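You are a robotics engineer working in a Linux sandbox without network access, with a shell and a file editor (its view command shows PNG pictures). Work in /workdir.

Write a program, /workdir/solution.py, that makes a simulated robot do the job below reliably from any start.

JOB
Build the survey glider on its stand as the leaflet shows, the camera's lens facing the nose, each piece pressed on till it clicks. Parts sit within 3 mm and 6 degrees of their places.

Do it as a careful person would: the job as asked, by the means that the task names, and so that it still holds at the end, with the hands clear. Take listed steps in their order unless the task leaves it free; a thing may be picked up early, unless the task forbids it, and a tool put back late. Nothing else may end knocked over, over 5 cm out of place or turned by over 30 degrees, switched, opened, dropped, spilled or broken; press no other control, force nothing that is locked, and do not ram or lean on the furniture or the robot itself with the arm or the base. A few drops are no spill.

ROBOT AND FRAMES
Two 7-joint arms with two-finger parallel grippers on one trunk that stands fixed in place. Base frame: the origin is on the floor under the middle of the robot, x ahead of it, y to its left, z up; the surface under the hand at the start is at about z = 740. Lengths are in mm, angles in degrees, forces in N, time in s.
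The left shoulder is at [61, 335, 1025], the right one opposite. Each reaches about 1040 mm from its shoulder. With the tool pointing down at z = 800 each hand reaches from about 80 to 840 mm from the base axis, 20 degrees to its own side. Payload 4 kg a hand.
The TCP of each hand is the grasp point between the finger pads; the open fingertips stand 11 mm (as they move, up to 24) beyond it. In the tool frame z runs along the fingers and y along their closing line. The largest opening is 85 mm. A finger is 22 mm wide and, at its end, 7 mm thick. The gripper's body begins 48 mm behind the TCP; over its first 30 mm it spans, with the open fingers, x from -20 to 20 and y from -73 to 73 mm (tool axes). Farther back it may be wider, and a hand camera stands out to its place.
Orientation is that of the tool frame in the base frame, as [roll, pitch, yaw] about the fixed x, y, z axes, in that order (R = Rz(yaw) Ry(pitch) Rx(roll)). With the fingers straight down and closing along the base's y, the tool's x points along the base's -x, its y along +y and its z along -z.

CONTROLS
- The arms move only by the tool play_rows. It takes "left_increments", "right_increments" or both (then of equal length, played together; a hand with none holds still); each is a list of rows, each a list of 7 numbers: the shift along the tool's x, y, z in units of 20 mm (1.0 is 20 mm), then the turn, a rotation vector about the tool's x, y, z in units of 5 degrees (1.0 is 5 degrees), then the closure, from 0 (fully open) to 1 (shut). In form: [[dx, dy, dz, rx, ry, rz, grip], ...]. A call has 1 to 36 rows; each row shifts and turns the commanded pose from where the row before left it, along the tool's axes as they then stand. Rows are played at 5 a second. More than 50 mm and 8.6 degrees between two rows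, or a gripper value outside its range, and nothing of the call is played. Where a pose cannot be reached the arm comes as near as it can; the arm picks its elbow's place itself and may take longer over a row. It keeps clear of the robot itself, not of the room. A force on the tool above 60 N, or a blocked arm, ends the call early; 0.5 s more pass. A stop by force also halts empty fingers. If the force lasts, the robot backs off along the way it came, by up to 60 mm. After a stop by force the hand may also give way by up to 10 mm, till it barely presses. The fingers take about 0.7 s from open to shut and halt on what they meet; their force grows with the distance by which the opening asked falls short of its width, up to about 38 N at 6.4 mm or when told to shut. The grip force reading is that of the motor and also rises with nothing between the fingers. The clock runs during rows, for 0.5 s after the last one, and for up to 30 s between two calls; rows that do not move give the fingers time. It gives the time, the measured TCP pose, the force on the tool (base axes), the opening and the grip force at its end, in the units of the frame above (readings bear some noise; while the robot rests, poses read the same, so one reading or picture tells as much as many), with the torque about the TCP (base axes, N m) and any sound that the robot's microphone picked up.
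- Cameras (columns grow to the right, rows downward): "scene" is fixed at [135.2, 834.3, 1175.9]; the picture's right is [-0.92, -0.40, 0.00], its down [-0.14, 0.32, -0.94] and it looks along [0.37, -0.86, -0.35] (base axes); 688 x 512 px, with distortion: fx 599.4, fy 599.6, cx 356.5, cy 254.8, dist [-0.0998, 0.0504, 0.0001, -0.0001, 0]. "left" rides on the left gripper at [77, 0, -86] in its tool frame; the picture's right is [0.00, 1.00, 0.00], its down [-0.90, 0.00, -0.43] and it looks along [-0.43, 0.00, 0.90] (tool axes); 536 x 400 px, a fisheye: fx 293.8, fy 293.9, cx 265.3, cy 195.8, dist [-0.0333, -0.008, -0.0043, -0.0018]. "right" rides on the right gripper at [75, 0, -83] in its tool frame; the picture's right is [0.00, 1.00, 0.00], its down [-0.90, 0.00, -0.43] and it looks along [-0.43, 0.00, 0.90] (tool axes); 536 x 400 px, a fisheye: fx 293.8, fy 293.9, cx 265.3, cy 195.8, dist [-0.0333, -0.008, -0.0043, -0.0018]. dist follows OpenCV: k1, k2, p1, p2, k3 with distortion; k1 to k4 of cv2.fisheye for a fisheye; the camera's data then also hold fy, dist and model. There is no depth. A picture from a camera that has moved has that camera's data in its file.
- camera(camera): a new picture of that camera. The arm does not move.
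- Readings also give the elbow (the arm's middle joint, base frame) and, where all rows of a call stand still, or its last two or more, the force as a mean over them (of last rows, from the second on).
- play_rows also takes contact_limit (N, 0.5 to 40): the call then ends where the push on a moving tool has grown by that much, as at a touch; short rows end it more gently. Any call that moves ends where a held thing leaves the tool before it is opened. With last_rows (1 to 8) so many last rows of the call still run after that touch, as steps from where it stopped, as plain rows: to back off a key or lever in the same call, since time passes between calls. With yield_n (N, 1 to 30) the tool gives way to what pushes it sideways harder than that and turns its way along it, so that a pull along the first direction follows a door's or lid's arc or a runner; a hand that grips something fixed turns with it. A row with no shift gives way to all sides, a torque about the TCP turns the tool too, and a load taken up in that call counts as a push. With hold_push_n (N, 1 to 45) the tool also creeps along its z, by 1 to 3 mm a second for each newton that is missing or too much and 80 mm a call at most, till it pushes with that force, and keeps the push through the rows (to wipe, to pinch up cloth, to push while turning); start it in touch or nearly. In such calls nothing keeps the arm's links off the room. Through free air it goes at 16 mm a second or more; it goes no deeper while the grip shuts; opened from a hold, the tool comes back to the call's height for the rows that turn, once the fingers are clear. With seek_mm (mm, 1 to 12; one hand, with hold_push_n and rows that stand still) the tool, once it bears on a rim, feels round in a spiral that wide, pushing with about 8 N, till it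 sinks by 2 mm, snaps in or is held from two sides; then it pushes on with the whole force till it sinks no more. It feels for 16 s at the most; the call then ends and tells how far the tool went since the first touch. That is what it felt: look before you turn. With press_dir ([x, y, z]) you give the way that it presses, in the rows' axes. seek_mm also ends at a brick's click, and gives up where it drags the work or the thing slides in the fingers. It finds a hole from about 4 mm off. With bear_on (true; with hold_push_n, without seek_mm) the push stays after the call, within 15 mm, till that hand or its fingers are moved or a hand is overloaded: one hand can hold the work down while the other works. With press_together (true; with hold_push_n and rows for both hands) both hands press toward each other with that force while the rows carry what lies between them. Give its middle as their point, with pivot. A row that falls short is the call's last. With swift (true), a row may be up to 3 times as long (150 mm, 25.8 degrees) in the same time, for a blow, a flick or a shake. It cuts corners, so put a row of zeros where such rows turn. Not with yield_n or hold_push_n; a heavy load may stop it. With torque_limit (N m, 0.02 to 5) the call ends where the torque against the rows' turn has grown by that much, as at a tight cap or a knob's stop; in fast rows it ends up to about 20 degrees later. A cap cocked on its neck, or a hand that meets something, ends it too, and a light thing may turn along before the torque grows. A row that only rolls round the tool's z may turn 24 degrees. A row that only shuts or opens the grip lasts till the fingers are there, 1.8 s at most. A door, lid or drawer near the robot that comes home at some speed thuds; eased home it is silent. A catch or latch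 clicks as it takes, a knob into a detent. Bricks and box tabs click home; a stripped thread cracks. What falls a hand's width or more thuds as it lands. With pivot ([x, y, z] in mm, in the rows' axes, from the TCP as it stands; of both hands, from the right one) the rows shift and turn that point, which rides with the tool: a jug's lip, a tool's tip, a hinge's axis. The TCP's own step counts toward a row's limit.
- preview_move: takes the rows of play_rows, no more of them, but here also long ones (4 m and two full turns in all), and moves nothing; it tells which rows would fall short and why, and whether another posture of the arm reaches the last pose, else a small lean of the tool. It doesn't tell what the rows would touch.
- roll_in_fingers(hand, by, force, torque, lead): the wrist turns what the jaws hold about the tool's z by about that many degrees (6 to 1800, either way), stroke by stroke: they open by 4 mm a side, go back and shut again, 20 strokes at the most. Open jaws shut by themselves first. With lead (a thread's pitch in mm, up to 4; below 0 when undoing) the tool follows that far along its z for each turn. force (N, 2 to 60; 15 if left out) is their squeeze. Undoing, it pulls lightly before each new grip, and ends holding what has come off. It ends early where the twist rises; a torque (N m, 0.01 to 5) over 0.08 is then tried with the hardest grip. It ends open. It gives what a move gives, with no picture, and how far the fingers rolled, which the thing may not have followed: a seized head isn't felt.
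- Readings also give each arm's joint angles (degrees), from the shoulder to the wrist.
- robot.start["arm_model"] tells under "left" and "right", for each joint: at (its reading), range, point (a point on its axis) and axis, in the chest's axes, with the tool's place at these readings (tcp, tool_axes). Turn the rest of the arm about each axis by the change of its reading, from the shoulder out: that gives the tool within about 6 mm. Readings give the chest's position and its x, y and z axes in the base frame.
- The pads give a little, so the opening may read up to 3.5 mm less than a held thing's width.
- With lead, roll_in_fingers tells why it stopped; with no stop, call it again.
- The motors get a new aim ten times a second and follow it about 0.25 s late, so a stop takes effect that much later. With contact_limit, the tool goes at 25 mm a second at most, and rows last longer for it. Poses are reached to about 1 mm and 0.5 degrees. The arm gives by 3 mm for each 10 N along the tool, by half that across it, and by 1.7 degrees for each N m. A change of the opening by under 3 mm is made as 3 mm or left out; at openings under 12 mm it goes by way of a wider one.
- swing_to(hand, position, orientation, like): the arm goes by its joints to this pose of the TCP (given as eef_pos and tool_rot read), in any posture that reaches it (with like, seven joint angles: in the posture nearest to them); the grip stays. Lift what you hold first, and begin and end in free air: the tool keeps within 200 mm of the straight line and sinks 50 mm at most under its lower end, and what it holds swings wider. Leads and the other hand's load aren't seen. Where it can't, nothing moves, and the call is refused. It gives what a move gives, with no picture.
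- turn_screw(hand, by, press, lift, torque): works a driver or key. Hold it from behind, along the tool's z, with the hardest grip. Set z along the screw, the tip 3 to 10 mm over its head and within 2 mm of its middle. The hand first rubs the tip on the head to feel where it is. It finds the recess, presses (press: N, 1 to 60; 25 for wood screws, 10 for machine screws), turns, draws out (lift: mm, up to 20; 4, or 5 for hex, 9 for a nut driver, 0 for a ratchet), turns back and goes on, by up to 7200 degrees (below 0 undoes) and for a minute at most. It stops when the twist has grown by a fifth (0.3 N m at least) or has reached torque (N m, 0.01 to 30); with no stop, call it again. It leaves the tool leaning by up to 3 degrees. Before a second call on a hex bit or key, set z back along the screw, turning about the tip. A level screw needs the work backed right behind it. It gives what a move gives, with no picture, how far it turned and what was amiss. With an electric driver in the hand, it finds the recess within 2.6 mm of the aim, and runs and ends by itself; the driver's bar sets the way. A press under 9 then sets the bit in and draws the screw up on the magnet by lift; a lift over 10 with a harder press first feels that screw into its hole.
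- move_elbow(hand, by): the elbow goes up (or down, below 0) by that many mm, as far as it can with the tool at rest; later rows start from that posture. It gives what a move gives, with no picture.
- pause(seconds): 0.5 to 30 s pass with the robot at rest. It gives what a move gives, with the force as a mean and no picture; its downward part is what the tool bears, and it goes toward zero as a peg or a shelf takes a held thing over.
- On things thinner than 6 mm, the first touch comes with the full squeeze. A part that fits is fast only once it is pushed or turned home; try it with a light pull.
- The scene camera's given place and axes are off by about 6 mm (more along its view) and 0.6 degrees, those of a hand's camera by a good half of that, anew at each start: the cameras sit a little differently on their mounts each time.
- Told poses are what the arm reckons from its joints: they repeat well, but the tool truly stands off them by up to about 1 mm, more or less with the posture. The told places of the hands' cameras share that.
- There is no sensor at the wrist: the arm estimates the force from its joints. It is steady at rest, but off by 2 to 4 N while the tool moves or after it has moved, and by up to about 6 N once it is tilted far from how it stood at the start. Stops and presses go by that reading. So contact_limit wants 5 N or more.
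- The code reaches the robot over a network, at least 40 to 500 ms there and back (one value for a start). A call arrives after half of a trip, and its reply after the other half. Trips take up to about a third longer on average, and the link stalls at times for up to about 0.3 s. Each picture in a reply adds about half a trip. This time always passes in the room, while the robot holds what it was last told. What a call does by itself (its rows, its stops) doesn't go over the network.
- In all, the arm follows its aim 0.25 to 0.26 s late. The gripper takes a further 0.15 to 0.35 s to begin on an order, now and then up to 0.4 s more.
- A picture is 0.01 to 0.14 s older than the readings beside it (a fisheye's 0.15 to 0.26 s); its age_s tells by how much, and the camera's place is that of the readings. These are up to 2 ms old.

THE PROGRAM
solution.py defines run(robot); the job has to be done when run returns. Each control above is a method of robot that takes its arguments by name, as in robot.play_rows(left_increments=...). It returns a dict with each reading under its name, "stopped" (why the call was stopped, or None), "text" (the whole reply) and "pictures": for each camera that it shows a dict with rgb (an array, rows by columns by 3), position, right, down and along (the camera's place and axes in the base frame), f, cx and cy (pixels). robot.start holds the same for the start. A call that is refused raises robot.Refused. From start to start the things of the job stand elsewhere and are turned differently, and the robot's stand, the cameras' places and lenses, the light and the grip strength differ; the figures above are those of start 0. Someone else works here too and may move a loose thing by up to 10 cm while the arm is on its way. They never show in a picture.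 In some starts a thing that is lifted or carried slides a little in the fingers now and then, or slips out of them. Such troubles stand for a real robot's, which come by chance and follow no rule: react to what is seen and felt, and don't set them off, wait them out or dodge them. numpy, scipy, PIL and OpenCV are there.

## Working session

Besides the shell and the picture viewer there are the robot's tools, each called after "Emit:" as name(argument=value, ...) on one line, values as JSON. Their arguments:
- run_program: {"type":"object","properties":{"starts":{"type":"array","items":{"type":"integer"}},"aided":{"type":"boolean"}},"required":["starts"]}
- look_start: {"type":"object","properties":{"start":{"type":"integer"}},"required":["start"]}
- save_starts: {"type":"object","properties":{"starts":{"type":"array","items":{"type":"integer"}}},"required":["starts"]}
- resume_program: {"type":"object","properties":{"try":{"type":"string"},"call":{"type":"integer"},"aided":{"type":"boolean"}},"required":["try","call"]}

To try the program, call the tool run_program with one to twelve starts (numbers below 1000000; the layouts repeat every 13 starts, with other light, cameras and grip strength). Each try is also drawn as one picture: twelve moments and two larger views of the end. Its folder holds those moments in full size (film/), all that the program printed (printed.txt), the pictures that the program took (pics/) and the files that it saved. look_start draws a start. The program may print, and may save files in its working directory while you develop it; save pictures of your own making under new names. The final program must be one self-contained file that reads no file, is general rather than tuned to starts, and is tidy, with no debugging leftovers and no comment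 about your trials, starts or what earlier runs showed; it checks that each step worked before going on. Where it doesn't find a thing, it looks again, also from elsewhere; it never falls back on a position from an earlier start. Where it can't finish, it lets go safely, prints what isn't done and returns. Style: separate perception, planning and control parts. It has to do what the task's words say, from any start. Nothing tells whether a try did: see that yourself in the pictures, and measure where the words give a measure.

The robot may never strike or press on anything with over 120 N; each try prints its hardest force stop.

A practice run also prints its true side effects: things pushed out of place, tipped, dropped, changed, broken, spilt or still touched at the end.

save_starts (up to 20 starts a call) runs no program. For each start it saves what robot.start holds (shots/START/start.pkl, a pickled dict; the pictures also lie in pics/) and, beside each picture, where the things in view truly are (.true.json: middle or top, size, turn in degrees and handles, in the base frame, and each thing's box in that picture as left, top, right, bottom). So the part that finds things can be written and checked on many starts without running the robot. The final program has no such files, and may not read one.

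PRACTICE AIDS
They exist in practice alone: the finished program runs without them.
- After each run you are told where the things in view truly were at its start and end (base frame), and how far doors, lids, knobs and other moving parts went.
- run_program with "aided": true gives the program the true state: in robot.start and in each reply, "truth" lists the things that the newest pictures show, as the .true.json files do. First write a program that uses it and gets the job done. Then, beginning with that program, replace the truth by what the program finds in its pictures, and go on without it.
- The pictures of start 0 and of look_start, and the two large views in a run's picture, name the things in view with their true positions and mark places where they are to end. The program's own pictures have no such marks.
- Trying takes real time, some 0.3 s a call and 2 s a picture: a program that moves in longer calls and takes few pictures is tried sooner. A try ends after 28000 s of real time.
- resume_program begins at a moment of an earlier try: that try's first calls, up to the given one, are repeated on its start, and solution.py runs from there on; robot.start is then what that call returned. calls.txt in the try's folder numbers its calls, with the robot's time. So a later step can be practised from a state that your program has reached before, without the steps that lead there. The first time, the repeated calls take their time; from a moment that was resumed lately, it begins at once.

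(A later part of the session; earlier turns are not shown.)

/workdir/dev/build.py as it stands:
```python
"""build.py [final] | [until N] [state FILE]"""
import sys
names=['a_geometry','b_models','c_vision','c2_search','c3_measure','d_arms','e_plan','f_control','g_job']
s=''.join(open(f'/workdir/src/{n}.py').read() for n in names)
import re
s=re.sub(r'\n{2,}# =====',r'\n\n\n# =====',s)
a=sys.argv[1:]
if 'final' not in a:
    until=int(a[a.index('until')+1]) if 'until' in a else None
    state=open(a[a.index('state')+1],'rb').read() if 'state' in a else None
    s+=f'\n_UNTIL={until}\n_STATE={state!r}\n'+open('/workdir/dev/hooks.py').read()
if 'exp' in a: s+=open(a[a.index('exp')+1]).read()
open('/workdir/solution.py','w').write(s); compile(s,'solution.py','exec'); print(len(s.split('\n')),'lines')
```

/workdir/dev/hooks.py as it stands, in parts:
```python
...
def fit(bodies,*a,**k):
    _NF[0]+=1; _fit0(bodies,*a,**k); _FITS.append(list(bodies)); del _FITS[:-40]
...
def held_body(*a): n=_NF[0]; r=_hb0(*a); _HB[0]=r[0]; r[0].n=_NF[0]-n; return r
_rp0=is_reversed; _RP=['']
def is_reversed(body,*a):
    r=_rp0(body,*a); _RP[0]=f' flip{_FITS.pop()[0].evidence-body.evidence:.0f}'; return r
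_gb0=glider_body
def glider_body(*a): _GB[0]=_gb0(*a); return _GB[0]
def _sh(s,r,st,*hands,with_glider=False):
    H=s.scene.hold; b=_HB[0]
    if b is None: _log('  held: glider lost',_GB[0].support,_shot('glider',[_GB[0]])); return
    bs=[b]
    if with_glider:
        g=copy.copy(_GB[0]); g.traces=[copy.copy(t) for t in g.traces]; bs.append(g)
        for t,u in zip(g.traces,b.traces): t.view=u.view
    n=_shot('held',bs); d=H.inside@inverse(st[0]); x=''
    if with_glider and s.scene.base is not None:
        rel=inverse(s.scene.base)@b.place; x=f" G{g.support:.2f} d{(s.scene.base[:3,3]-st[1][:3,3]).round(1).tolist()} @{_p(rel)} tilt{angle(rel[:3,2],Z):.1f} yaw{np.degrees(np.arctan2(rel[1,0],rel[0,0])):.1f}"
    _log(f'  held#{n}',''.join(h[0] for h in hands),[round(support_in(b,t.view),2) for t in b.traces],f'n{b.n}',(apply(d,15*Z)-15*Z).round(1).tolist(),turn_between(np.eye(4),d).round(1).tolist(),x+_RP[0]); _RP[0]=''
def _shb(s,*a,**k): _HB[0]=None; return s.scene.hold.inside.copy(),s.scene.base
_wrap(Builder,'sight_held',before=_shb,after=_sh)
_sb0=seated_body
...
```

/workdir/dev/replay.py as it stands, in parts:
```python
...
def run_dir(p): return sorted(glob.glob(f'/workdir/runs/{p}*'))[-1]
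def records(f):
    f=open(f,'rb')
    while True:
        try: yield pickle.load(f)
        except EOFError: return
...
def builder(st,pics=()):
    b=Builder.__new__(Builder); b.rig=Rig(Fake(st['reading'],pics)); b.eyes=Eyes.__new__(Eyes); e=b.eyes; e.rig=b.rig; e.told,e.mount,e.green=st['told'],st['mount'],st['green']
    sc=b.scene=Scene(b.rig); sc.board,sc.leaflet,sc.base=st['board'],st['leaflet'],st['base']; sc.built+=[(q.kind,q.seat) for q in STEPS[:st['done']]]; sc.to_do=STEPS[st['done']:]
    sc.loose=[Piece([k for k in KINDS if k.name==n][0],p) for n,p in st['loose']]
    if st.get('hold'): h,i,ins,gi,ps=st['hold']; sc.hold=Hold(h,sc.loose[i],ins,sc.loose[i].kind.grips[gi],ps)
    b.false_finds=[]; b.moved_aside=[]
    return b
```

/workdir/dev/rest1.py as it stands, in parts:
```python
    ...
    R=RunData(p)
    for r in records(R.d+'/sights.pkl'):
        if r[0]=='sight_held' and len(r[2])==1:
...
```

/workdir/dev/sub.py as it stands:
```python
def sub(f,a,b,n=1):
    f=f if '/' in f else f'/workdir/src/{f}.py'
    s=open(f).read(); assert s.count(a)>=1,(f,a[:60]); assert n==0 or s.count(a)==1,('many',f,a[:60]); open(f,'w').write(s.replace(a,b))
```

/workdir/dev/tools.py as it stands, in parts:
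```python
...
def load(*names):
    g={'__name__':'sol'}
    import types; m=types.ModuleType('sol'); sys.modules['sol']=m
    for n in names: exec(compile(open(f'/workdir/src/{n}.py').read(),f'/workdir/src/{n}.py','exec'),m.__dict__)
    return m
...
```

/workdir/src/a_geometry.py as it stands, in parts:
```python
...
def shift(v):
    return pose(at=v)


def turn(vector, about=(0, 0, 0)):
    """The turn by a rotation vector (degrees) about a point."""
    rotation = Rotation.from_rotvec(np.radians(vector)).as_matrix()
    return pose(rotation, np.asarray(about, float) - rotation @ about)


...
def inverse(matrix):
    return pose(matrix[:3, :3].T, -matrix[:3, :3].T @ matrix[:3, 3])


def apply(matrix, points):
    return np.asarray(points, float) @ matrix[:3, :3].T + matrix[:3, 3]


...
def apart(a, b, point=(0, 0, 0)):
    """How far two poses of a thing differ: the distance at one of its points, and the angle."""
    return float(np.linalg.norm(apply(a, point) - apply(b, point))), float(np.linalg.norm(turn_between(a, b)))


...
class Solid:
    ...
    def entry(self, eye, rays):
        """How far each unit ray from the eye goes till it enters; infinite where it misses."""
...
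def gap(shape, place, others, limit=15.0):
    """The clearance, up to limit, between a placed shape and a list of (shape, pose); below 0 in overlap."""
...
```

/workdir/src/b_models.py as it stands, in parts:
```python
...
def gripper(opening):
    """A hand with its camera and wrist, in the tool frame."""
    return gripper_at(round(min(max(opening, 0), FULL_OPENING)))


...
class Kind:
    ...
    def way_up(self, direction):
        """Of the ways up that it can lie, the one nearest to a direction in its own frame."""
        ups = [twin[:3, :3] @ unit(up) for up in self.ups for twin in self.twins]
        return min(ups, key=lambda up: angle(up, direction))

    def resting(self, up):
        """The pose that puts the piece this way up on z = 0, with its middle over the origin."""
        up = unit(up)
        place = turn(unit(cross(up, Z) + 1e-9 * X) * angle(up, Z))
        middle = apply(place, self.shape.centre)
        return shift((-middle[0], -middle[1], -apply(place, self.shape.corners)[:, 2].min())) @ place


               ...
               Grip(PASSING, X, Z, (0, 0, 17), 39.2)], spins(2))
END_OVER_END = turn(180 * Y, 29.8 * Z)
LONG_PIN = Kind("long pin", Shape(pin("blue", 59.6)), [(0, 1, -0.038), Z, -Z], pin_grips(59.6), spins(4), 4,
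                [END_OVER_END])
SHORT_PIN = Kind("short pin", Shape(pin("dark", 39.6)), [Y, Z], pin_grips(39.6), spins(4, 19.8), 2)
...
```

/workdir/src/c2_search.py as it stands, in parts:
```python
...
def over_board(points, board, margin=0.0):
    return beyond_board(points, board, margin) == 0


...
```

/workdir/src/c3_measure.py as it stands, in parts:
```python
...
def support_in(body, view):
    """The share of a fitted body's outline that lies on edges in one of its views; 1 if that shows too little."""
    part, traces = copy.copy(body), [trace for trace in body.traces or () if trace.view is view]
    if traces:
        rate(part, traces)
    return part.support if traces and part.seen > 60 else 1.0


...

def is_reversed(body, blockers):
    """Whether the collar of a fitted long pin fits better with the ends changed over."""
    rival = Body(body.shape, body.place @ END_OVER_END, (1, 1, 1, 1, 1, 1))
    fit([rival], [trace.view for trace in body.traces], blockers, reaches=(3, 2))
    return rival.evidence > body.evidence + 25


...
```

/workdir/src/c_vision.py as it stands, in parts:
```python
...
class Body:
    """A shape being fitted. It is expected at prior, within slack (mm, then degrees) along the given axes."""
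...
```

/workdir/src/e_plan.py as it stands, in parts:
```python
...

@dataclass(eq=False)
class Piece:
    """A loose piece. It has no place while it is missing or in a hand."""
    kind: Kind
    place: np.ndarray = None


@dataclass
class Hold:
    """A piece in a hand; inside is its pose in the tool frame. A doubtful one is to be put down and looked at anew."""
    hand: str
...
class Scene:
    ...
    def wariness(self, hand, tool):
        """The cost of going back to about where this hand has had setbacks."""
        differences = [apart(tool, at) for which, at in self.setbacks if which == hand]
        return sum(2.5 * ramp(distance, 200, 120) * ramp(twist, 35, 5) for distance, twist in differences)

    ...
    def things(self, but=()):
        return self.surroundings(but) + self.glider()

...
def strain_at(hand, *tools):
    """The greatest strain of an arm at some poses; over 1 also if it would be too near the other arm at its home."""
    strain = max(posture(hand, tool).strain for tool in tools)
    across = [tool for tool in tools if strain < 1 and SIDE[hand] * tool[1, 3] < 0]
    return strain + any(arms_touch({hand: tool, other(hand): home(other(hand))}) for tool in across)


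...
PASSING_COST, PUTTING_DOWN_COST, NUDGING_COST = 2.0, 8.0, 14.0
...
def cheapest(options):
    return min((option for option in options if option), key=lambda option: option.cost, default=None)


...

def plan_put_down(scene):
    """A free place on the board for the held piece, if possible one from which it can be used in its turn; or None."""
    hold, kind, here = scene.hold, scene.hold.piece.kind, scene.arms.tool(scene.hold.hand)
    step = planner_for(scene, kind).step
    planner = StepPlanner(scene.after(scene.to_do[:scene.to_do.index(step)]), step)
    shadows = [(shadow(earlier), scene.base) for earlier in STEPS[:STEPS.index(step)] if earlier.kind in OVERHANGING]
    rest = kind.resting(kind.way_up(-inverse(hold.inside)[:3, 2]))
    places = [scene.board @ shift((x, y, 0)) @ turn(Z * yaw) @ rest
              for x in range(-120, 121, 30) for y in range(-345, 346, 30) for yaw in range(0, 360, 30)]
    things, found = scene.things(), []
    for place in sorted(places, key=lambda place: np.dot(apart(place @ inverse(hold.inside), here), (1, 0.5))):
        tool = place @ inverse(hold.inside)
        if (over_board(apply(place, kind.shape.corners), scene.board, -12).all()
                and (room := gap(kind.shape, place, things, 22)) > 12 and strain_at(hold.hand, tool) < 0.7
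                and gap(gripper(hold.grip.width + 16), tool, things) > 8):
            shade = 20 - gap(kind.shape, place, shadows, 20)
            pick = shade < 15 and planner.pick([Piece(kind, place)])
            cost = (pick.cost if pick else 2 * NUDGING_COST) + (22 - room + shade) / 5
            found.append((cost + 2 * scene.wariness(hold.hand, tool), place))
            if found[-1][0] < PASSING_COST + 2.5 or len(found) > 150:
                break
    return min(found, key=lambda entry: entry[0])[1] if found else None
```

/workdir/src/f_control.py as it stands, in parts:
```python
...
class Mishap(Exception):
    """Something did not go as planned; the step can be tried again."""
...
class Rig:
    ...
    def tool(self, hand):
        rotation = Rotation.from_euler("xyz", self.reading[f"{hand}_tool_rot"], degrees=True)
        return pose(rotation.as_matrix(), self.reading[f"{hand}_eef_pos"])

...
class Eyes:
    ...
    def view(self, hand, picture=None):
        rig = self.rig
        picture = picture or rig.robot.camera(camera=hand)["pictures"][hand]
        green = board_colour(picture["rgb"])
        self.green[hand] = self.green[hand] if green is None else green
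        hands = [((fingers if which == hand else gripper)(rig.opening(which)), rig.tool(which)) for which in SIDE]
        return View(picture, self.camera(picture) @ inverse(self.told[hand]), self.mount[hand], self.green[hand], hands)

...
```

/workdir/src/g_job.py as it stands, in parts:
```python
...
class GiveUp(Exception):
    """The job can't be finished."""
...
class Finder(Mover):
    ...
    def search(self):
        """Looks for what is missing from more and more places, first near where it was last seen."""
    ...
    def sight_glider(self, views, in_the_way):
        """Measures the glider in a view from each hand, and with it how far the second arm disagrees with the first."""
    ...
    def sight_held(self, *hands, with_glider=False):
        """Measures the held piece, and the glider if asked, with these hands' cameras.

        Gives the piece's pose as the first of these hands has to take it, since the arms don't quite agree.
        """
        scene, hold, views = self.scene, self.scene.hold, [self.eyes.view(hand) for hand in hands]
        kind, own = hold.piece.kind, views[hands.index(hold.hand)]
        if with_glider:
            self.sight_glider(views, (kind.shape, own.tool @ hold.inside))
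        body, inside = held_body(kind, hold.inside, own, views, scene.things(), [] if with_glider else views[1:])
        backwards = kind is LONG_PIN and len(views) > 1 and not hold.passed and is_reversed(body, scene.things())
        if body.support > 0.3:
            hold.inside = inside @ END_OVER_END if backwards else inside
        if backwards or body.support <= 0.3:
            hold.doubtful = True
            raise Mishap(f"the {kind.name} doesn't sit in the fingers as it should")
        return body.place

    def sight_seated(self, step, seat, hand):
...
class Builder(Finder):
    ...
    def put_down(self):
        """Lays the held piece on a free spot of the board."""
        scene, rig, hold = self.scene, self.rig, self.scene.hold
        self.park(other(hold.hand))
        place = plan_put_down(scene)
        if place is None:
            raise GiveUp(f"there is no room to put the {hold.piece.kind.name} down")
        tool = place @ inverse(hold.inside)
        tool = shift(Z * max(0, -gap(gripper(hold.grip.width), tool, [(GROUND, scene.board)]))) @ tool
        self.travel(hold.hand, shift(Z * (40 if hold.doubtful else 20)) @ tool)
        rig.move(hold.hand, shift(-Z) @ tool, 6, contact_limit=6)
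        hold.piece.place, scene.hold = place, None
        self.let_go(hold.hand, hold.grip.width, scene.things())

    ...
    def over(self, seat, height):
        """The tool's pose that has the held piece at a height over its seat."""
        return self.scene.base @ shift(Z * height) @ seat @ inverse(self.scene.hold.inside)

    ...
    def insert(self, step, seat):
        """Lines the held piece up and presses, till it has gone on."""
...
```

```bash
cd /workdir; cat dev/replay.py dev/base.py | head -80; python3 - <<'E'
import re,glob,collections
import numpy as np
D=collections.defaultdict(list)
for f in sorted(glob.glob('runs/02[0-5]_*/log.txt')):
    kind=None
    for l in open(f):
        m=re.search(r'take (left|right) (.*?) \[',l)
        if m: kind=m.group(2)
        m=re.search(r'held#(\d+) (lr|rl) \[([\d.]+), ([\d.]+)\]',l)
        if m: D[kind,' G' in l].append((min(float(m.group(3)),float(m.group(4))),f.split('/')[1],m.group(1)))
for k,v in sorted(D.items(),key=str):
    v.sort(); print(k,len(v),[ (a,b[1:],c) for a,b,c in v[:5]], np.percentile([x[0] for x in v],[5,50]).round(2))
E
```

```text
"""helpers to replay sights offline"""
from tools import *
S=load('a_geometry','b_models','c_vision','c2_search','c3_measure','d_arms','e_plan','f_control','g_job'); from sol import *
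import glob
def run_dir(p): return sorted(glob.glob(f'/workdir/runs/{p}*'))[-1]
def records(f):
    f=open(f,'rb')
    while True:
        try: yield pickle.load(f)
        except EOFError: return
class Fake:
    def __init__(s,reading,pics): s.start=reading; s.pics=list(pics)
    def camera(s,camera):
        p=s.pics.pop(0)[camera]; return {'pictures':{camera:{**p,'rgb':cv2.imdecode(p['rgb'],1) if p['rgb'].ndim<3 else p['rgb']}}}
def builder(st,pics=()):
    b=Builder.__new__(Builder); b.rig=Rig(Fake(st['reading'],pics)); b.eyes=Eyes.__new__(Eyes); e=b.eyes; e.rig=b.rig; e.told,e.mount,e.green=st['told'],st['mount'],st['green']
    sc=b.scene=Scene(b.rig); sc.board,sc.leaflet,sc.base=st['board'],st['leaflet'],st['base']; sc.built+=[(q.kind,q.seat) for q in STEPS[:st['done']]]; sc.to_do=STEPS[st['done']:]
    sc.loose=[Piece([k for k in KINDS if k.name==n][0],p) for n,p in st['loose']]
    if st.get('hold'): h,i,ins,gi,ps=st['hold']; sc.hold=Hold(h,sc.loose[i],ins,sc.loose[i].kind.grips[gi],ps)
    b.false_finds=[]; b.moved_aside=[]
    return b
import numpy as np, cv2, pickle, os, time
from scipy.spatial.transform import Rotation as Rot
def Rm(rpy): return Rot.from_euler('xyz',rpy,degrees=True).as_matrix()
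def rv(v): return Rot.from_rotvec(np.radians(v)).as_matrix()
def Rz(a): return rv([0,0,a])
DOWN=np.diag([-1.,1,-1])
def unit(v): v=np.asarray(v,float); return v/np.linalg.norm(v)
class Dev:
    def __init__(s,robot):
        s.r=robot; s.last=robot.start; s.cmd={}; s.grip={'left':0.,'right':0.}; s.shots=[]
    def pose(s,h): return np.array(s.last[h+'_eef_pos']),Rm(s.last[h+'_tool_rot'])
    def rows(s,h,p,R,step=45,astep=8,start=None):
        p0,R0=s.cmd.get(h) or s.pose(h); s.cmd[h]=(p,R)
        w=Rot.from_matrix(R0.T@R).as_rotvec()
        n=int(max(1,np.ceil(np.linalg.norm(p-p0)/step),np.ceil(np.degrees(np.linalg.norm(w))/astep)))
        out=[]
        for i in range(n):
            Ri=R0@Rot.from_rotvec(w*i/n).as_matrix()
            out.append([float(x) for x in [*(Ri.T@(p-p0)/n/20),*(np.degrees(w)/n/5),s.grip[h]]])
        return out
    def go(s,h,p,R=None,step=45,astep=8,**k):
        if R is None: R=s.pose(h)[1]
        rows=s.rows(h,np.array(p,float),R,step,astep); rows+=[[0,0,0,0,0,0,s.grip[h]]]*2
        for i in range(0,len(rows),36):
            s.last=s.r.play_rows(**{h+'_increments':rows[i:i+36]},**k)
            if s.last['stopped']: print('STOP',s.last['stopped']); s.cmd.pop(h); break
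        q,Q=s.pose(h)
        if np.linalg.norm(q-p)>2 or extra(s.last): print(extra(s.last),h,'go',np.round(p,1),'err',np.round(q-p,1),np.round(np.degrees(Rot.from_matrix(Q@R.T).as_rotvec()),1),'F',s.last[h+'_contact_force'],'w',s.last[h+'_grip_width'],'t',s.last['t'])
        return s.last
    def setgrip(s,h,g,n=1):
        s.grip[h]=g
        s.last=s.r.play_rows(**{h+'_increments':[[0,0,0,0,0,0,g]]*n})
        print(h,'grip',g,s.last[h+'_grip_width'],s.last[h+'_finger_force'],'t',s.last['t'])
    def shot(s,cam,name=None):
        r=s.r.camera(camera=cam)
        s.shots.append(dict(name=name,cam=cam,pic=r['pictures'][cam],read={k:v for k,v in s.last.items() if k!="pictures"},rep={k:v for k,v in r.items() if k!="pictures"}))
        return r['pictures'][cam]
    def save(s,f='shots.pkl'): pickle.dump(s.shots,open(f,'wb'))
CAMP=np.array([76,0,-85.]); CAMR=np.array([[0,1,0],[-.902,0,-.431],[-.431,0,.902]]).T
def look_pose(target,dirn,dist,down):
    z=unit(dirn); y=unit(np.array(down,float)-z*np.dot(down,z)); x=np.cross(y,z)
    Rc=np.column_stack([x,y,z]); R=Rot.from_matrix(Rc@CAMR.T).as_matrix()
    return np.array(target)-z*dist-R@CAMP,R
def extra(r): return [l for l in r['text'].split('\n') if not l.startswith(('left_','right_','chest','t:')) and 'joints allow' not in l]
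def show(d,h,tag):
    r=d.last; print(tag,'p',r[h+'_eef_pos'],'r',r[h+'_tool_rot'],'F',r[h+'_contact_force'],'M',r[h+'_moment'],'w',r[h+'_grip_width'],r[h+'_finger_force'],'t',r['t'],[e[:150] for e in extra(r) if not e.startswith('stopped in')],(r['stopped'] or '')[:60])
def rel(d,h,v,n=1,tag='rel',still=0,**k):
    R=d.pose(h)[1]; s=R.T@np.array(v,float)/20/n
    d.last=d.r.play_rows(**{h+'_increments':[[*map(float,s),0,0,0,d.grip[h]]]*n+[[0,0,0,0,0,0,d.grip[h]]]*still},**k); show(d,h,tag); d.cmd.pop(h,0)
def fine(d,h,p,R):
    d.go(h,p,R); d.go(h,p,R)
('beam', False) 8 [(0.04, '25_start7', '10'), (0.11, '25_start7', '8'), (0.56, '25_start7', '16'), (0.58, '25_start7', '18'), (0.63, '23_start4', '10')] [0.06 0.6 ]
('beam', True) 73 [(0.32, '23_start4', '20'), (0.36, '23_start4', '18'), (0.42, '23_start4', '22'), (0.51, '21_start39', '6'), (0.55, '21_start39', '8')] [0.53 0.7 ]
('camera pod', True) 37 [(0.37, '21_start19', '192'), (0.38, '21_start19', '194'), (0.39, '20_start30', '198'), (0.39, '21_start19', '190'), (0.39, '24_start43', '196')] [0.39 0.48]
('canopy', False) 37 [(0.42, '21_start39', '178'), (0.44, '20_start35', '178'), (0.46, '20_start26', '171'), (0.48, '24_start43', '184'), (0.52, '20_start29', '176')] [0.46 0.63]
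('canopy', True) 37 [(0.21, '21_start38', '184'), (0.23, '21_start38', '186'), (0.25, '24_start42', '173'), (0.25, '24_start42', '175'), (0.27, '24_start46', '170')] [0.25 0.48]
('fin', False) 46 [(0.48, '20_start31', '162'), (0.58, '20_start37', '156'), (0.6, '20_start37', '154'), (0.6, '21_start23', '164'), (0.61, '20_start31', '160')] [0.6  0.72]
('fin', True) 46 [(0.54, '20_start31', '166'), (0.54, '24_start47', '152'), (0.59, '20_start30', '174'), (0.59, '21_start38', '172'), (0.6, '24_start42', '159')] [0.59 0.68]
('green-tipped wing', True) 44 [(0.45, '21_start23', '112'), (0.45, '23_start3', '143'), (0.47, '20_start36', '118'), (0.48, '21_start23', '114'), (0.48, '24_start46', '114')] [0.47 0.62]
('long pin', False) 239 [(0.11, '21_start27', '20'), (0.15, '21_start27', '18'), (0.46, '20_start14', '40'), (0.49, '20_start36', '34'), (0.5, '21_start27', '44')] [0.56 0.72]
('long pin', True) 239 [(0.41, '24_start47', '16'), (0.43, '24_start45', '67'), (0.43, '24_start47', '62'), (0.44, '24_start43', '22'), (0.45, '22_start3', '63')] [0.52 0.72]
('red-tipped wing', True) 48 [(0.37, '24_start45', '129'), (0.39, '24_start46', '124'), (0.4, '20_start33', '140'), (0.4, '20_start34', '115'), (0.4, '20_start36', '134')] [0.4  0.57]
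('short pin', False) 123 [(0.09, '20_start33', '88'), (0.18, '20_start33', '86'), (0.19, '20_start33', '90'), (0.19, '21_start38', '88'), (0.36, '21_start19', '76')] [0.43 0.65]
('short pin', True) 86 [(0.26, '24_start43', '86'), (0.3, '24_start43', '88'), (0.31, '23_start3', '121'), (0.32, '20_start14', '116'), (0.32, '21_start23', '82')] [0.32 0.5 ]
('tailplane', True) 44 [(0.22, '21_start19', '150'), (0.23, '21_start19', '148'), (0.27, '20_start35', '146'), (0.28, '20_start35', '148'), (0.32, '20_start37', '142')] [0.27 0.49]
('wing clamp', False) 3 [(0.6, '23_start3', '173'), (0.64, '23_start3', '175'), (0.73, '23_start3', '177')] [0.6  0.64]
('wing clamp', True) 40 [(0.42, '24_start46', '136'), (0.43, '20_start33', '150'), (0.43, '24_start46', '134'), (0.48, '23_start3', '181'), (0.49, '20_start30', '144')] [0.43 0.6 ]
```

```bash
cd /workdir/dev; cat > mix1.py <<'E'
from replay import *
import sys,collections
D=collections.defaultdict(list)
for d in sorted(sum([glob.glob(f'/workdir/runs/{p}*') for p in sys.argv[1:]],[])):
    if not os.path.exists(d+'/sights.pkl'): continue
    for name,n,a,k,st,pics in records(d+'/sights.pkl'):
        if name!='sight_held' or len(a)<2: continue
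        st=pickle.loads(st); kn=st['loose'][st['hold'][1]][0]
        if kn not in('beam','tailplane','fin','camera pod'): continue
        try: b=builder(st,pics)
        except Exception as e: continue
        sc=b.scene; hold=sc.hold; kind=hold.piece.kind
        if hold.passed: continue
        views=[b.eyes.view(h) for h in a]; own=views[list(a).index(hold.hand)]; wg=k.get('with_glider')
        try:
            if wg: b.sight_glider(views,(kind.shape,own.tool@hold.inside))
        except Mishap: continue
        body,inside=held_body(kind,hold.inside,own,views,sc.things(),[] if wg else views[1:])
        ms=[]
        for m in kind.mix_ups:
            r=Body(body.shape,body.place@m,(1,1,1,1,1,1)); fit([r],[t.view for t in body.traces],sc.things(),reaches=(3,2)); ms.append(r.evidence)
        r=Body(body.shape,body.place,(1,1,1,1,1,1)); fit([r],[t.view for t in body.traces],sc.things(),reaches=(3,2))
        D[kn,bool(wg)].append((round(max(ms)-r.evidence),int(np.argmax(ms)),os.path.basename(d)[1:],n,round(body.support,2),round(body.evidence-r.evidence)))
for k,v in D.items():
    v.sort(reverse=True); print(k,len(v),v[:8],v[len(v)//2][0])
E
time timeout 570 python3 mix1.py 021 023 024 025
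```

```text
('beam', True) 26 [(-44, 3, '21_start19', 5, 0.75, -3), (-45, 3, '21_start19', 7, 0.78, -1), (-110, 3, '21_start27', 5, 0.71, 25), (-137, 3, '23_start3', 15, 0.67, 19), (-144, 3, '23_start3', 13, 0.66, 14), (-176, 1, '23_start0', 9, 0.72, -1), (-206, 1, '24_start45', 5, 0.7, -9), (-218, 1, '21_start39', 5, 0.7, 50)] -238
('tailplane', True) 25 [(-302, 0, '21_start39', 147, 0.75, -4), (-317, 0, '21_start39', 149, 0.75, -4), (-325, 0, '24_start42', 142, 0.71, -6), (-344, 0, '24_start42', 144, 0.66, -19), (-360, 0, '24_start43', 153, 0.83, -2), (-362, 0, '24_start43', 155, 0.84, 0), (-371, 1, '21_start23', 149, 0.72, -13), (-378, 2, '21_start38', 155, 0.7, -7)] -412
('fin', False) 14 [(-156, 0, '24_start43', 165, 0.79, -3), (-161, 0, '23_start3', 231, 0.72, -10), (-166, 0, '21_start19', 159, 0.8, -10), (-171, 0, '24_start43', 163, 0.79, -8), (-172, 0, '24_start45', 162, 0.79, -6), (-172, 0, '21_start23', 163, 0.79, -5), (-187, 0, '24_start47', 143, 0.84, 0), (-187, 0, '21_start38', 165, 0.84, 2)] -187
('camera pod', True) 21 [(-15, 1, '21_start23', 193, 0.54, -6), (-38, 5, '21_start23', 191, 0.58, -1), (-41, 1, '24_start45', 192, 0.7, -4), (-42, 1, '21_start19', 193, 0.67, -2), (-50, 1, '24_start44', 190, 0.68, 2), (-52, 1, '24_start45', 194, 0.62, -7), (-64, 1, '21_start19', 189, 0.67, 7), (-65, 1, '21_start19', 191, 0.65, 0)] -147
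('beam', False) 4 [(193, 1, '25_start7', 7, 0.33, -6), (169, 1, '25_start7', 15, 0.59, -6), (126, 3, '25_start7', 9, 0.3, -5), (66, 3, '23_start4', 9, 0.66, 3)] 126
real	1m9.646s
user	1m8.832s
sys	0m0.361s
```

```bash
cd /workdir; python3 - <<'E'
import sys; sys.path.insert(0,'dev')
from sub import sub
sub('c3_measure','''def is_reversed(body, blockers):
    """Whether the collar of a fitted long pin fits better with the ends changed over."""
    rival = Body(body.shape, body.place @ END_OVER_END, (1, 1, 1, 1, 1, 1))
    fit([rival], [trace.view for trace in body.traces], blockers, reaches=(3, 2))
    return rival.evidence > body.evidence + 25
''','''def mix_up_of(kind, body, blockers):
    """The turn after which a fitted piece fits clearly better, or None."""
    best, least = None, body.evidence + 25
    for mix_up in kind.mix_ups:
        rival = Body(body.shape, body.place @ mix_up, (1, 1, 1, 1, 1, 1))
        fit([rival], [trace.view for trace in body.traces], blockers, reaches=(3, 2))
        if rival.evidence > least:
            best, least = mix_up, rival.evidence
    return best
''')
sub('g_job','''        backwards = kind is LONG_PIN and len(views) > 1 and not hold.passed and is_reversed(body, scene.things())
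        if body.support > 0.3:
            hold.inside = inside @ END_OVER_END if backwards else inside
        if backwards or body.support <= 0.3:
            hold.doubtful = True
            raise Mishap(f"the {kind.name} doesn't sit in the fingers as it should")
        return body.place
''','''        mix_up = mix_up_of(kind, body, scene.things()) if len(views) > 1 and not hold.passed else None
        if mix_up is not None:
            hold.inside = inside @ mix_up
            raise Mishap(f"the {kind.name} is held another way round than was thought")
        if body.support <= 0.3:
            hold.doubtful = True
            raise Mishap(f"the {kind.name} doesn't sit in the fingers as it should")
        hold.inside = inside
        return body.place
''')
sub('b_models','''END_OVER_END = turn(180 * Y, 29.8 * Z)
''','')
sub('b_models','[END_OVER_END])','[turn(180 * Y, 29.8 * Z)])')
s=open('dev/hooks.py').read()
old=s[s.index("_rp0=is_reversed"):s.index("_gb0=glider_body")]
s=s.replace(old,'''_rp0=mix_up_of; _RP=['']
def mix_up_of(kind,body,*a):
    r=_rp0(kind,body,*a); n=len(kind.mix_ups)
    if n: _RP[0]=f' flip{max(f[0].evidence for f in _FITS[-n:])-body.evidence:.0f}'
    return r
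''')
open('dev/hooks.py','w').write(s)
E
cd dev; cat > mix2.py <<'E'
from replay import *
import sys
d=run_dir(sys.argv[1]); ims=[]
for name,n,a,k,st,pics in records(d+'/sights.pkl'):
    if name!='sight_held' or n not in map(int,sys.argv[2:]): continue
    st=pickle.loads(st); b=builder(st,list(pics)*4)
    for it in range(4):
        try: b.sight_held(*a,**k); r='ok'
        except Mishap as e: r=str(e)
        hold=b.scene.hold; print(n,it,r,hold.inside[:3].round(2).tolist())
        if r=='ok': break
    b2=builder(st,pics); views=[b2.eyes.view(h) for h in a]; own=views[list(a).index(hold.hand)]
    body,_=held_body(hold.piece.kind,hold.inside,own,views,b.scene.things(),views[1:]); print('   ',[round(support_in(body,t.view),2) for t in body.traces])
E
python3 mix2.py 025_start7 7 9 15 17;  python3 mix2.py 023_start4 9; cat > put1.py <<'E'
from replay import *
import sys,time
st=pickle.load(open(run_dir(sys.argv[1])+f'/{sys.argv[2]}.pkl','rb')); b=builder(st); sc=b.scene
if len(sys.argv)>3: b.rig.reading=dict(b.rig.reading)
t=time.time(); p=plan_put_down(sc); print(None if p is None else (inverse(sc.board)@p).round(1),time.time()-t)
kind=sc.hold.piece.kind; hold=sc.hold; things=sc.things()
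rest = kind.resting(kind.way_up(-inverse(hold.inside)[:3, 2])); out=[]
for x in range(-120,121,15):
  for y in range(-345,346,15):
    for yaw in range(0,360,15):
        place=sc.board@shift((x,y,0))@turn(Z*yaw)@rest
        if over_board(apply(place, kind.shape.corners), sc.board, -2).all():
            room=gap(kind.shape,place,things,22)
            if room>2:
                tool=place@inverse(hold.inside); out.append((round(room,1),x,y,yaw,round(strain_at(hold.hand,tool),2),round(gap(gripper(hold.grip.width + 16), tool, things),1),bool(over_board(apply(place, kind.shape.corners), sc.board, -12).all())))
out.sort(reverse=True); print(len(out)); print(*[o for o in out if o[4]<.8][:25],sep='\n')
E
python3 put1.py 025_start7 mishap_3
```

```text
7 0 the beam is held another way round than was thought [[0.97, 0.22, -0.02, -53.35], [-0.02, -0.01, -1.0, 11.21], [-0.22, 0.97, -0.0, 28.33]]
7 1 ok [[0.98, 0.2, -0.02, -54.0], [-0.02, -0.02, -1.0, 11.32], [-0.2, 0.98, -0.02, 25.98]]
    [0.13, 0.61]
9 0 the beam is held another way round than was thought [[-0.97, -0.24, -0.01, -32.68], [0.01, 0.01, -1.0, 10.62], [0.24, -0.97, -0.0, 25.66]]
9 1 ok [[-0.96, -0.27, -0.0, -32.19], [0.01, -0.01, -1.0, 10.59], [0.27, -0.96, 0.01, 28.2]]
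    [0.48, 0.61]
15 0 the beam is held another way round than was thought [[-1.0, 0.01, 0.0, 59.85], [0.0, -0.0, 1.0, -9.85], [0.01, 1.0, 0.0, 17.59]]
15 1 ok [[-1.0, 0.01, 0.0, 59.78], [0.0, -0.0, 1.0, -9.91], [0.01, 1.0, 0.0, 17.51]]
    [0.72, 0.65]
17 0 ok [[1.0, 0.0, -0.0, -5.13], [0.0, -1.0, 0.02, -0.28], [-0.0, -0.02, -1.0, 29.74]]
    [0.58, 0.65]
9 0 the beam is held another way round than was thought [[-1.0, 0.0, -0.01, 64.33], [0.0, 1.0, -0.03, 0.78], [0.01, -0.03, -1.0, 30.3]]
9 1 ok [[-1.0, 0.0, -0.0, 63.31], [0.0, 1.0, -0.04, 0.85], [0.0, -0.04, -1.0, 29.78]]
    [0.91, 0.73]
None 1.324220895767212
232
(22.0, 15, 120, 180, 0.0, 15.0, True)
(22.0, 15, 120, 0, 0.0, 15.0, True)
(22.0, 15, 105, 180, 0.0, 7.6, True)
(22.0, 15, 105, 0, 0.0, 7.0, True)
(22.0, 0, 120, 180, 0.0, 15.0, True)
(22.0, 0, 120, 0, 0.0, 15.0, True)
(22.0, 0, 105, 180, 0.0, 7.5, True)
(22.0, 0, 105, 0, 0.0, 6.9, True)
(22.0, -15, 120, 180, 0.0, 15.0, True)
(22.0, -15, 120, 0, 0.0, 15.0, True)
(22.0, -15, 105, 180, 0.0, 7.3, True)
(22.0, -15, 105, 0, 0.0, 6.9, True)
(17.9, 15, -60, 195, 0.0, 15.0, True)
(17.4, 15, -60, 15, 0.0, 15.0, True)
(16.6, -30, 120, 345, 0.0, 15.0, False)
(15.4, -15, 120, 345, 0.0, 15.0, True)
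(15.3, 30, 120, 165, 0.27, 15.0, False)
(15.1, 0, -60, 195, 0.0, 15.0, True)
(15.1, 0, -60, 15, 0.0, 15.0, True)
(14.4, -15, 120, 165, 0.07, 15.0, True)
(14.1, 30, -60, 195, 0.0, 12.4, False)
(14.1, 30, -60, 15, 0.0, 15.0, False)
(13.7, -30, 120, 165, 0.0, 15.0, False)
(13.3, 30, -45, 195, 0.0, 7.6, False)
(13.1, 30, 120, 345, 0.0, 15.0, False)
```

```bash
cd /workdir; python3 - <<'E'
import sys; sys.path.insert(0,'dev')
from sub import sub
sub('e_plan','''def plan_put_down(scene):
    """A free place on the board for the held piece, if possible one from which it can be used in its turn; or None."""
''','''def plan_put_down(scene, spacing, clearance):
    """A free spot on the board for the held piece, if possible one from which it can be used in its turn; or None.

    The spots that are tried lie that many millimetres and degrees apart.
    """
''')
sub('e_plan','''    places = [scene.board @ shift((x, y, 0)) @ turn(Z * yaw) @ rest
              for x in range(-120, 121, 30) for y in range(-345, 346, 30) for yaw in range(0, 360, 30)]
''','''    places = [scene.board @ shift((x, y, 0)) @ turn(Z * yaw) @ rest for x in range(-120, 121, spacing)
              for y in range(-345, 346, spacing) for yaw in range(0, 360, spacing)]
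''')
sub('e_plan','''        if (over_board(apply(place, kind.shape.corners), scene.board, -12).all()
                and (room := gap(kind.shape, place, things, 22)) > 12 and strain_at(hold.hand, tool) < 0.7
                and gap(gripper(hold.grip.width + 16), tool, things) > 8):
''','''        if (over_board(apply(place, kind.shape.corners), scene.board, -clearance).all()
                and (room := gap(kind.shape, place, things, 22)) > clearance and strain_at(hold.hand, tool) < 0.7
                and gap(gripper(hold.grip.width + 16), tool, things) > 0.67 * clearance):
''')
sub('e_plan','''            found.append((cost + 2 * scene.wariness(hold.hand, tool), place))
            if found[-1][0] < PASSING_COST + 2.5 or len(found) > 150:
                break
    return min(found, key=lambda entry: entry[0])[1] if found else None
''','''            found.append(Spot(cost + 2 * scene.wariness(hold.hand, tool), place))
            if found[-1].cost < PASSING_COST + 2.5 or len(found) > 150:
                break
    return cheapest(found)
''')
sub('e_plan','''@dataclass
class Pick:
''','''@dataclass
class Spot:
    """place is where the piece is laid."""
    cost: float
    place: np.ndarray


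@dataclass
class Pick:
''')
sub('g_job','''        place = plan_put_down(scene)
        if place is None:
            raise GiveUp(f"there is no room to put the {hold.piece.kind.name} down")
        tool = place @ inverse(hold.inside)
''','''        spot = plan_put_down(scene, 30, 12) or plan_put_down(scene, 15, 5)
        if not spot:
            raise GiveUp(f"there is no room to put the {hold.piece.kind.name} down")
        tool = spot.place @ inverse(hold.inside)
''')
sub('g_job','hold.piece.place, scene.hold = place, None','hold.piece.place, scene.hold = spot.place, None')
E
cd dev; sed -i 's/p=plan_put_down(sc); print(None if p is None else (inverse(sc.board)@p).round(1),time.time()-t)/p=plan_put_down(sc,30,12) or plan_put_down(sc,15,5); print(p.cost,(inverse(sc.board)@p.place).round(1),time.time()-t); sys.exit()/' put1.py; python3 put1.py 025_start7 mishap_3; cd ..;  python3 dev/build.py state dev/st_023_start7_d0.pkl until 1
```

```text
1.8270955997200602 [[ -1.   -0.    0.   -4.9]
 [  0.   -1.   -0.  105. ]
 [ -0.    0.    1.    0. ]
 [  0.    0.    0.    1. ]] 3.709813356399536
2685 lines
```

Emit:
resume_program(try="023_start7", call=54)

```text
start 7: the program ran to its end; ended at 218 s after 64 calls; force stops 0; side effects: none; picture: runs/026_start7/film.png
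truly, at the start (base frame, mm): glider stand middle [374.0, -30.0, 783.0], turned 89.0 degrees; fuselage beam middle [429.0, 55.0, 759.0], turned 83.0 degrees; long jumbo pin middle [279.0, -119.0, 756.0], turned 91.0 degrees; long jumbo pin middle [364.0, -266.0, 756.0], turned 169.0 degrees; long jumbo pin middle [360.0, -378.0, 756.0], turned -131.0 degrees; long jumbo pin middle [260.0, -257.0, 756.0], turned -177.0 degrees; short jumbo pin middle [328.0, -332.0, 756.0], turned 84.0 degrees; short jumbo pin middle [451.0, -384.0, 756.0], turned 172.0 degrees; green-tipped wing middle [493.0, 196.0, 762.0], turned -88.0 degrees; red-tipped wing middle [456.0, -226.0, 762.0], turned -115.0 degrees; wing clamp middle [289.0, 280.0, 759.0], turned -92.0 degrees; tailplane middle [294.0, -432.0, 759.0], turned -6.0 degrees; tail fin middle [404.0, 218.0, 756.0], turned -69.0 degrees; canopy middle [310.0, 120.0, 764.0], turned -78.0 degrees; camera pod middle [373.0, 167.0, 764.0], turned 30.0 degrees; teal t-shirt middle [593.0, -560.0, 772.0], its own corners (two of the hem, then the upper outer ends) [[514.0, -565.0, 741.0], [586.0, -556.0, 741.0], [643.0, -659.0, 741.0], [538.0, -484.0, 741.0]], the middle of its top edge [677.0, -583.0, 745.0], 21% lying open
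truly, at the end (base frame, mm): glider stand middle [374.0, -30.0, 783.0], turned 89.0 degrees; fuselage beam middle [364.0, -30.0, 809.0], turned -91.0 degrees; long jumbo pin middle [279.0, -119.0, 756.0], turned 91.0 degrees; long jumbo pin middle [364.0, -266.0, 756.0], turned 169.0 degrees; long jumbo pin middle [360.0, -378.0, 756.0], turned -131.0 degrees; long jumbo pin middle [260.0, -257.0, 756.0], turned -177.0 degrees; short jumbo pin middle [328.0, -332.0, 756.0], turned 84.0 degrees; short jumbo pin middle [451.0, -384.0, 756.0], turned 172.0 degrees; green-tipped wing middle [493.0, 196.0, 762.0], turned -88.0 degrees; red-tipped wing middle [456.0, -226.0, 762.0], turned -115.0 degrees; wing clamp middle [289.0, 280.0, 759.0], turned -92.0 degrees; tailplane middle [294.0, -432.0, 759.0], turned -6.0 degrees; tail fin middle [404.0, 218.0, 756.0], turned -69.0 degrees; canopy middle [310.0, 120.0, 764.0], turned -78.0 degrees; camera pod middle [373.0, 167.0, 764.0], turned 30.0 degrees; duster middle [581.0, 464.0, 758.0], its own corners [[675.0, 516.0, 745.0], [672.0, 429.0, 750.0], [489.0, 458.0, 741.0], [542.0, 550.0, 741.0]], 25% lying open
beam on the stand: done
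Stopping: dev stop.
Not done: long pin in hole 3, long pin in hole 4, long pin in hole 8, long pin in hole 9, short pin in hole 1, short pin in hole 6, green-tipped wing, red-tipped wing, wing clamp, tailplane, fin, canopy, camera pod.
```

```bash
cd /workdir; cut -c1-220 runs/026_start7/log.txt; python3 dev/build.py state dev/st_023_start4_d0.pkl until 1
```

```text
 117.2 == beam on the stand cpu 0 mem 91
 117.2    state 0 call 57
 117.2  search ['beam']
 127.6    swing left True
 130.7   not found beam  
 143.5   found beam [374.9, -92.7, 758.1] [0.   0.99 0.11]
 143.5  take right beam [374.9, -92.7, 758.1] (-45, -5.5, 9.5)Z lean0 c8.8 open35 
 155.6   track#1 beam 0.90/0.90 d[1.9, 0.5, 0.5] a8 | red-tipped wing 0.88/0.88 d[2.1, 1.8, 1.0] a1 | long pin 0.81/0.81 d[-1.6, 1.6, -0.8] a0
 157.7   track#3 beam 0.82/0.77 d[0.6, -0.6, 2.1] a2 | red-tipped wing 0.83/0.76 d[0.0, -0.1, -0.7] a0 | long pin 0.75/0.68 d[-1.4, 0.3, -1.3] a1
 162.3   closed right 19.5 for 19
 163.9   held#4 r [0.65] n1 [-0.6, 0.0, -0.5] [0.2, 0.7, -0.1] 
 163.9  hand_over [430.6, -235.7, 840.3] (5, 0, 4)Y lean0 c2.3
 169.5    elbow {'hand': 'right', 'by': 90.67972168980668} [-37.6, 53.4, -31.9, 108.9, -45.1, 49.3, 51.7] 
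 177.8   held#6 lr [0.68, 0.63] n11 [-0.3, -0.1, -0.8] [0.7, -0.7, -0.0]  flip-256
 183.2   closed left 18.3 for 18.6
 186.2   held#8 lr [0.69, 0.75] n11 [0.4, 0.2, -0.7] [-0.4, 0.2, -0.4] 
 186.2  seat left [374.3, -30.1, 798.3]
 194.4   watch right [371.2, -149.6, 936.8] eye [0.0, -232.0, 94.0] setbacks 0
 194.4   held#10 lr [0.73, 0.7] n11 [-0.0, -0.1, 1.4] [0.4, 0.4, 0.1]  G0.94 d[2.0, -0.3, -0.5] @[1.6, 1.1, 34.9] tilt0.9 yaw-0.2
 196.9   held#12 lr [0.73, 0.69] n11 [-0.0, 0.0, -0.3] [-0.1, -0.2, -0.0]  G0.93 d[0.1, -0.2, 0.3] @[0.0, 0.8, 26.3] tilt0.2 yaw0.3
 203.7    PRESS 35.0 3 moved [ -2.6   0.  -22. ] F [0.3, 0.0, 2.2] w 18.3 ['the left tool went since the first touch: [-1.3, 0.8, -16.0]', 'heard: snap'] it sank and bears again, or is held from two sides
 207.5   seated#14 0.81 0.93 [0.5, 0.8, -0.2] [0.6, 0.0, -0.1]
 207.5    state 1 call 114
 217.5 end cpu 19
2685 lines
```

Emit:
resume_program(try="023_start4", call=38)

```text
start 4: the program ran to its end; ended at 347 s after 73 calls; force stops 0; side effects: none; picture: runs/027_start4/film.png
truly, at the start (base frame, mm): glider stand middle [508.0, 40.0, 783.0], turned -90.0 degrees; fuselage beam middle [490.0, 132.0, 759.0], turned -90.0 degrees; long jumbo pin middle [342.0, -170.0, 753.0], turned -144.0 degrees; long jumbo pin middle [451.0, -210.0, 756.0], turned -42.0 degrees; long jumbo pin middle [428.0, -299.0, 756.0], turned -28.0 degrees; long jumbo pin middle [415.0, -208.0, 756.0], turned -8.0 degrees; short jumbo pin middle [358.0, -240.0, 756.0], turned -16.0 degrees; short jumbo pin middle [447.0, -135.0, 756.0], turned 2.0 degrees; green-tipped wing middle [593.0, 296.0, 762.0], turned -88.0 degrees; red-tipped wing middle [598.0, -160.0, 762.0], turned -92.0 degrees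; wing clamp middle [424.0, 311.0, 759.0], turned -89.0 degrees; tailplane middle [507.0, -295.0, 759.0], turned 86.0 degrees; tail fin middle [467.0, 273.0, 756.0], turned 174.0 degrees; canopy middle [494.0, 393.0, 760.0], turned 113.0 degrees; camera pod middle [416.0, 367.0, 764.0], turned 51.0 degrees; glider board middle [500.0, 40.0, 750.0], turned -90.0 degrees
truly, at the end (base frame, mm): glider stand middle [508.0, 40.0, 783.0], turned -90.0 degrees; fuselage beam middle [498.0, 40.0, 809.0], turned -90.0 degrees; long jumbo pin middle [342.0, -170.0, 753.0], turned -144.0 degrees; long jumbo pin middle [451.0, -210.0, 756.0], turned -42.0 degrees; long jumbo pin middle [428.0, -298.0, 756.0], turned -28.0 degrees; long jumbo pin middle [415.0, -208.0, 756.0], turned -8.0 degrees; short jumbo pin middle [358.0, -240.0, 756.0], turned -16.0 degrees; short jumbo pin middle [447.0, -135.0, 756.0], turned 2.0 degrees; green-tipped wing middle [593.0, 296.0, 762.0], turned -88.0 degrees; red-tipped wing middle [598.0, -160.0, 762.0], turned -92.0 degrees; wing clamp middle [424.0, 311.0, 759.0], turned -89.0 degrees; tailplane middle [507.0, -295.0, 759.0], turned 86.0 degrees; tail fin middle [467.0, 273.0, 756.0], turned 174.0 degrees; canopy middle [494.0, 393.0, 760.0], turned 113.0 degrees; camera pod middle [416.0, 367.0, 764.0], turned 51.0 degrees; teal t-shirt middle [693.0, -460.0, 772.0], its own corners (two of the hem, then the upper outer ends) [[614.0, -465.0, 741.0], [686.0, -456.0, 741.0], [743.0, -559.0, 741.0], [638.0, -384.0, 741.0]], the middle of its top edge [777.0, -483.0, 745.0], 21% lying open
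beam on the stand: done
Stopping: dev stop.
Not done: long pin in hole 3, long pin in hole 4, long pin in hole 8, long pin in hole 9, short pin in hole 1, short pin in hole 6, green-tipped wing, red-tipped wing, wing clamp, tailplane, fin, canopy, camera pod.
```

```bash
cd /workdir; cut -c1-220 runs/027_start4/log.txt
```

```text
  93.9 == beam on the stand cpu 1 mem 91
  93.9    state 0 call 41
  93.9  search ['beam']
 106.8   not found beam  
 117.0   not found beam  
 128.7   not found beam  
 164.8   not found beam  
 200.4   not found beam  
 233.7   not found beam  
 257.5   found beam [507.8, 40.3, 812.8] [ 0.01 -0.24  0.97]
 257.5  take left beam [507.8, 40.3, 812.8] (5, 0, 4)Y lean0 c8.6 open35 
 294.2   track#1 beam 0.87/0.87 d[-1.3, 2.6, -2.8] a2
 297.1   track#3 beam 0.86/0.86 d[-0.1, -0.1, 0.0] a1
 302.6   closed left 18.4 for 18.6
 304.5   held#4 l [0.75] n1 [0.5, 0.3, -0.5] [0.3, -0.3, -0.0] 
 304.5  seat left [508.0, 39.6, 798.3]
 313.7   watch right [504.7, -20.0, 916.3] eye [-1.0, -167.0, 67.0] setbacks 0
 313.7   held#6 lr [0.79, 0.74] n11 [0.1, 0.1, 0.1] [-0.7, 0.4, -0.0]  G0.90 d[-0.2, 2.5, -0.4] @[0.1, -0.6, 36.8] tilt1.3 yaw180.0 flip-368
 317.5   held#8 lr [0.78, 0.75] n11 [0.1, 0.0, -0.2] [0.1, -0.0, -0.0]  G0.86 d[-0.3, 0.2, 0.2] @[-0.4, 2.0, 26.2] tilt0.3 yaw-180.0 flip-451
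 330.7    PRESS 35.0 3 moved [ -0.8  -2.  -21.4] F [0.8, -1.7, 1.1] w 18.7 ['the left tool went since the first touch: [-0.4, -0.2, -1.2]', 'heard: snap'] it sank and bears again, or is held from two sides
 335.1   seated#10 0.81 0.92 [1.0, 0.5, -0.4] [-1.1, -0.0, 0.1]
 335.1    state 1 call 107
 346.6 end cpu 170
```

```bash
cd /workdir; python3 dev/build.py state dev/st_023_start0_d5.pkl until 7
```

```text
2685 lines
```

Emit:
resume_program(try="023_start0", call=332)

```text
start 0: the program ran to its end; ended at 1385 s after 316 calls; force stops 0; side effects: none; picture: runs/028_start0/film.png
truly, at the start (base frame, mm): glider stand middle [508.0, 40.0, 783.0], turned -90.0 degrees; fuselage beam middle [490.0, 132.0, 759.0], turned -90.0 degrees; long jumbo pin middle [388.0, -65.0, 756.0], turned 111.0 degrees; long jumbo pin middle [404.0, -333.0, 756.0], turned 160.0 degrees; long jumbo pin middle [451.0, -174.0, 756.0], turned -54.0 degrees; long jumbo pin middle [354.0, -324.0, 755.0], turned 128.0 degrees; short jumbo pin middle [514.0, -150.0, 756.0], turned 44.0 degrees; short jumbo pin middle [422.0, -133.0, 756.0], turned -54.0 degrees; green-tipped wing middle [641.0, 349.0, 762.0], turned -167.0 degrees; red-tipped wing middle [598.0, -160.0, 762.0], turned -92.0 degrees; wing clamp middle [427.0, 317.0, 759.0], turned -159.0 degrees; tailplane middle [488.0, -276.0, 759.0], turned 54.0 degrees; tail fin middle [487.0, 317.0, 756.0], turned 61.0 degrees; canopy middle [549.0, 250.0, 760.0], turned -163.0 degrees; camera pod middle [468.0, 214.0, 764.0], turned 140.0 degrees; glider board middle [500.0, 40.0, 750.0], turned -90.0 degrees
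truly, at the end (base frame, mm): glider stand middle [508.0, 40.0, 783.0], turned -90.0 degrees; fuselage beam middle [498.0, 40.0, 809.0], turned -90.0 degrees; long jumbo pin middle [588.0, 40.0, 828.0], turned -78.0 degrees; long jumbo pin middle [488.0, 40.0, 828.0], turned -147.0 degrees; long jumbo pin middle [468.0, 40.0, 828.0], turned 168.0 degrees; long jumbo pin middle [568.0, 40.0, 828.0], turned 164.0 degrees; short jumbo pin middle [526.0, 108.0, 757.0], turned -104.0 degrees; short jumbo pin middle [428.0, 40.0, 818.0], turned 169.0 degrees; green-tipped wing middle [641.0, 349.0, 762.0], turned -167.0 degrees; red-tipped wing middle [598.0, -160.0, 762.0], turned -92.0 degrees; wing clamp middle [427.0, 317.0, 759.0], turned -159.0 degrees; tailplane middle [488.0, -276.0, 759.0], turned 54.0 degrees; tail fin middle [487.0, 317.0, 756.0], turned 61.0 degrees; canopy middle [549.0, 250.0, 760.0], turned -163.0 degrees; camera pod middle [468.0, 214.0, 764.0], turned 140.0 degrees; teal t-shirt middle [693.0, -460.0, 772.0], its own corners (two of the hem, then the upper outer ends) [[614.0, -465.0, 741.0], [686.0, -456.0, 741.0], [743.0, -559.0, 741.0], [638.0, -384.0, 741.0]], the middle of its top edge [777.0, -483.0, 745.0], 21% lying open
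short pin in hole 1: done
short pin in hole 6: the short pin is no longer where it was seen
short pin in hole 6: the piece has slipped out of the fingers
short pin in hole 6: the fingers did not get hold of the short pin
short pin in hole 6: the fingers did not get hold of the short pin
short pin in hole 6: the fingers did not get hold of the short pin
short pin in hole 6: the fingers did not get hold of the short pin
short pin in hole 6: the fingers did not get hold of the short pin
short pin in hole 6: the fingers did not get hold of the short pin
short pin in hole 6: the fingers did not get hold of the short pin
short pin in hole 6: the fingers did not get hold of the short pin
Stopping: dev: too many mishaps.
Not done: short pin in hole 6, green-tipped wing, red-tipped wing, wing clamp, tailplane, fin, canopy, camera pod.
```

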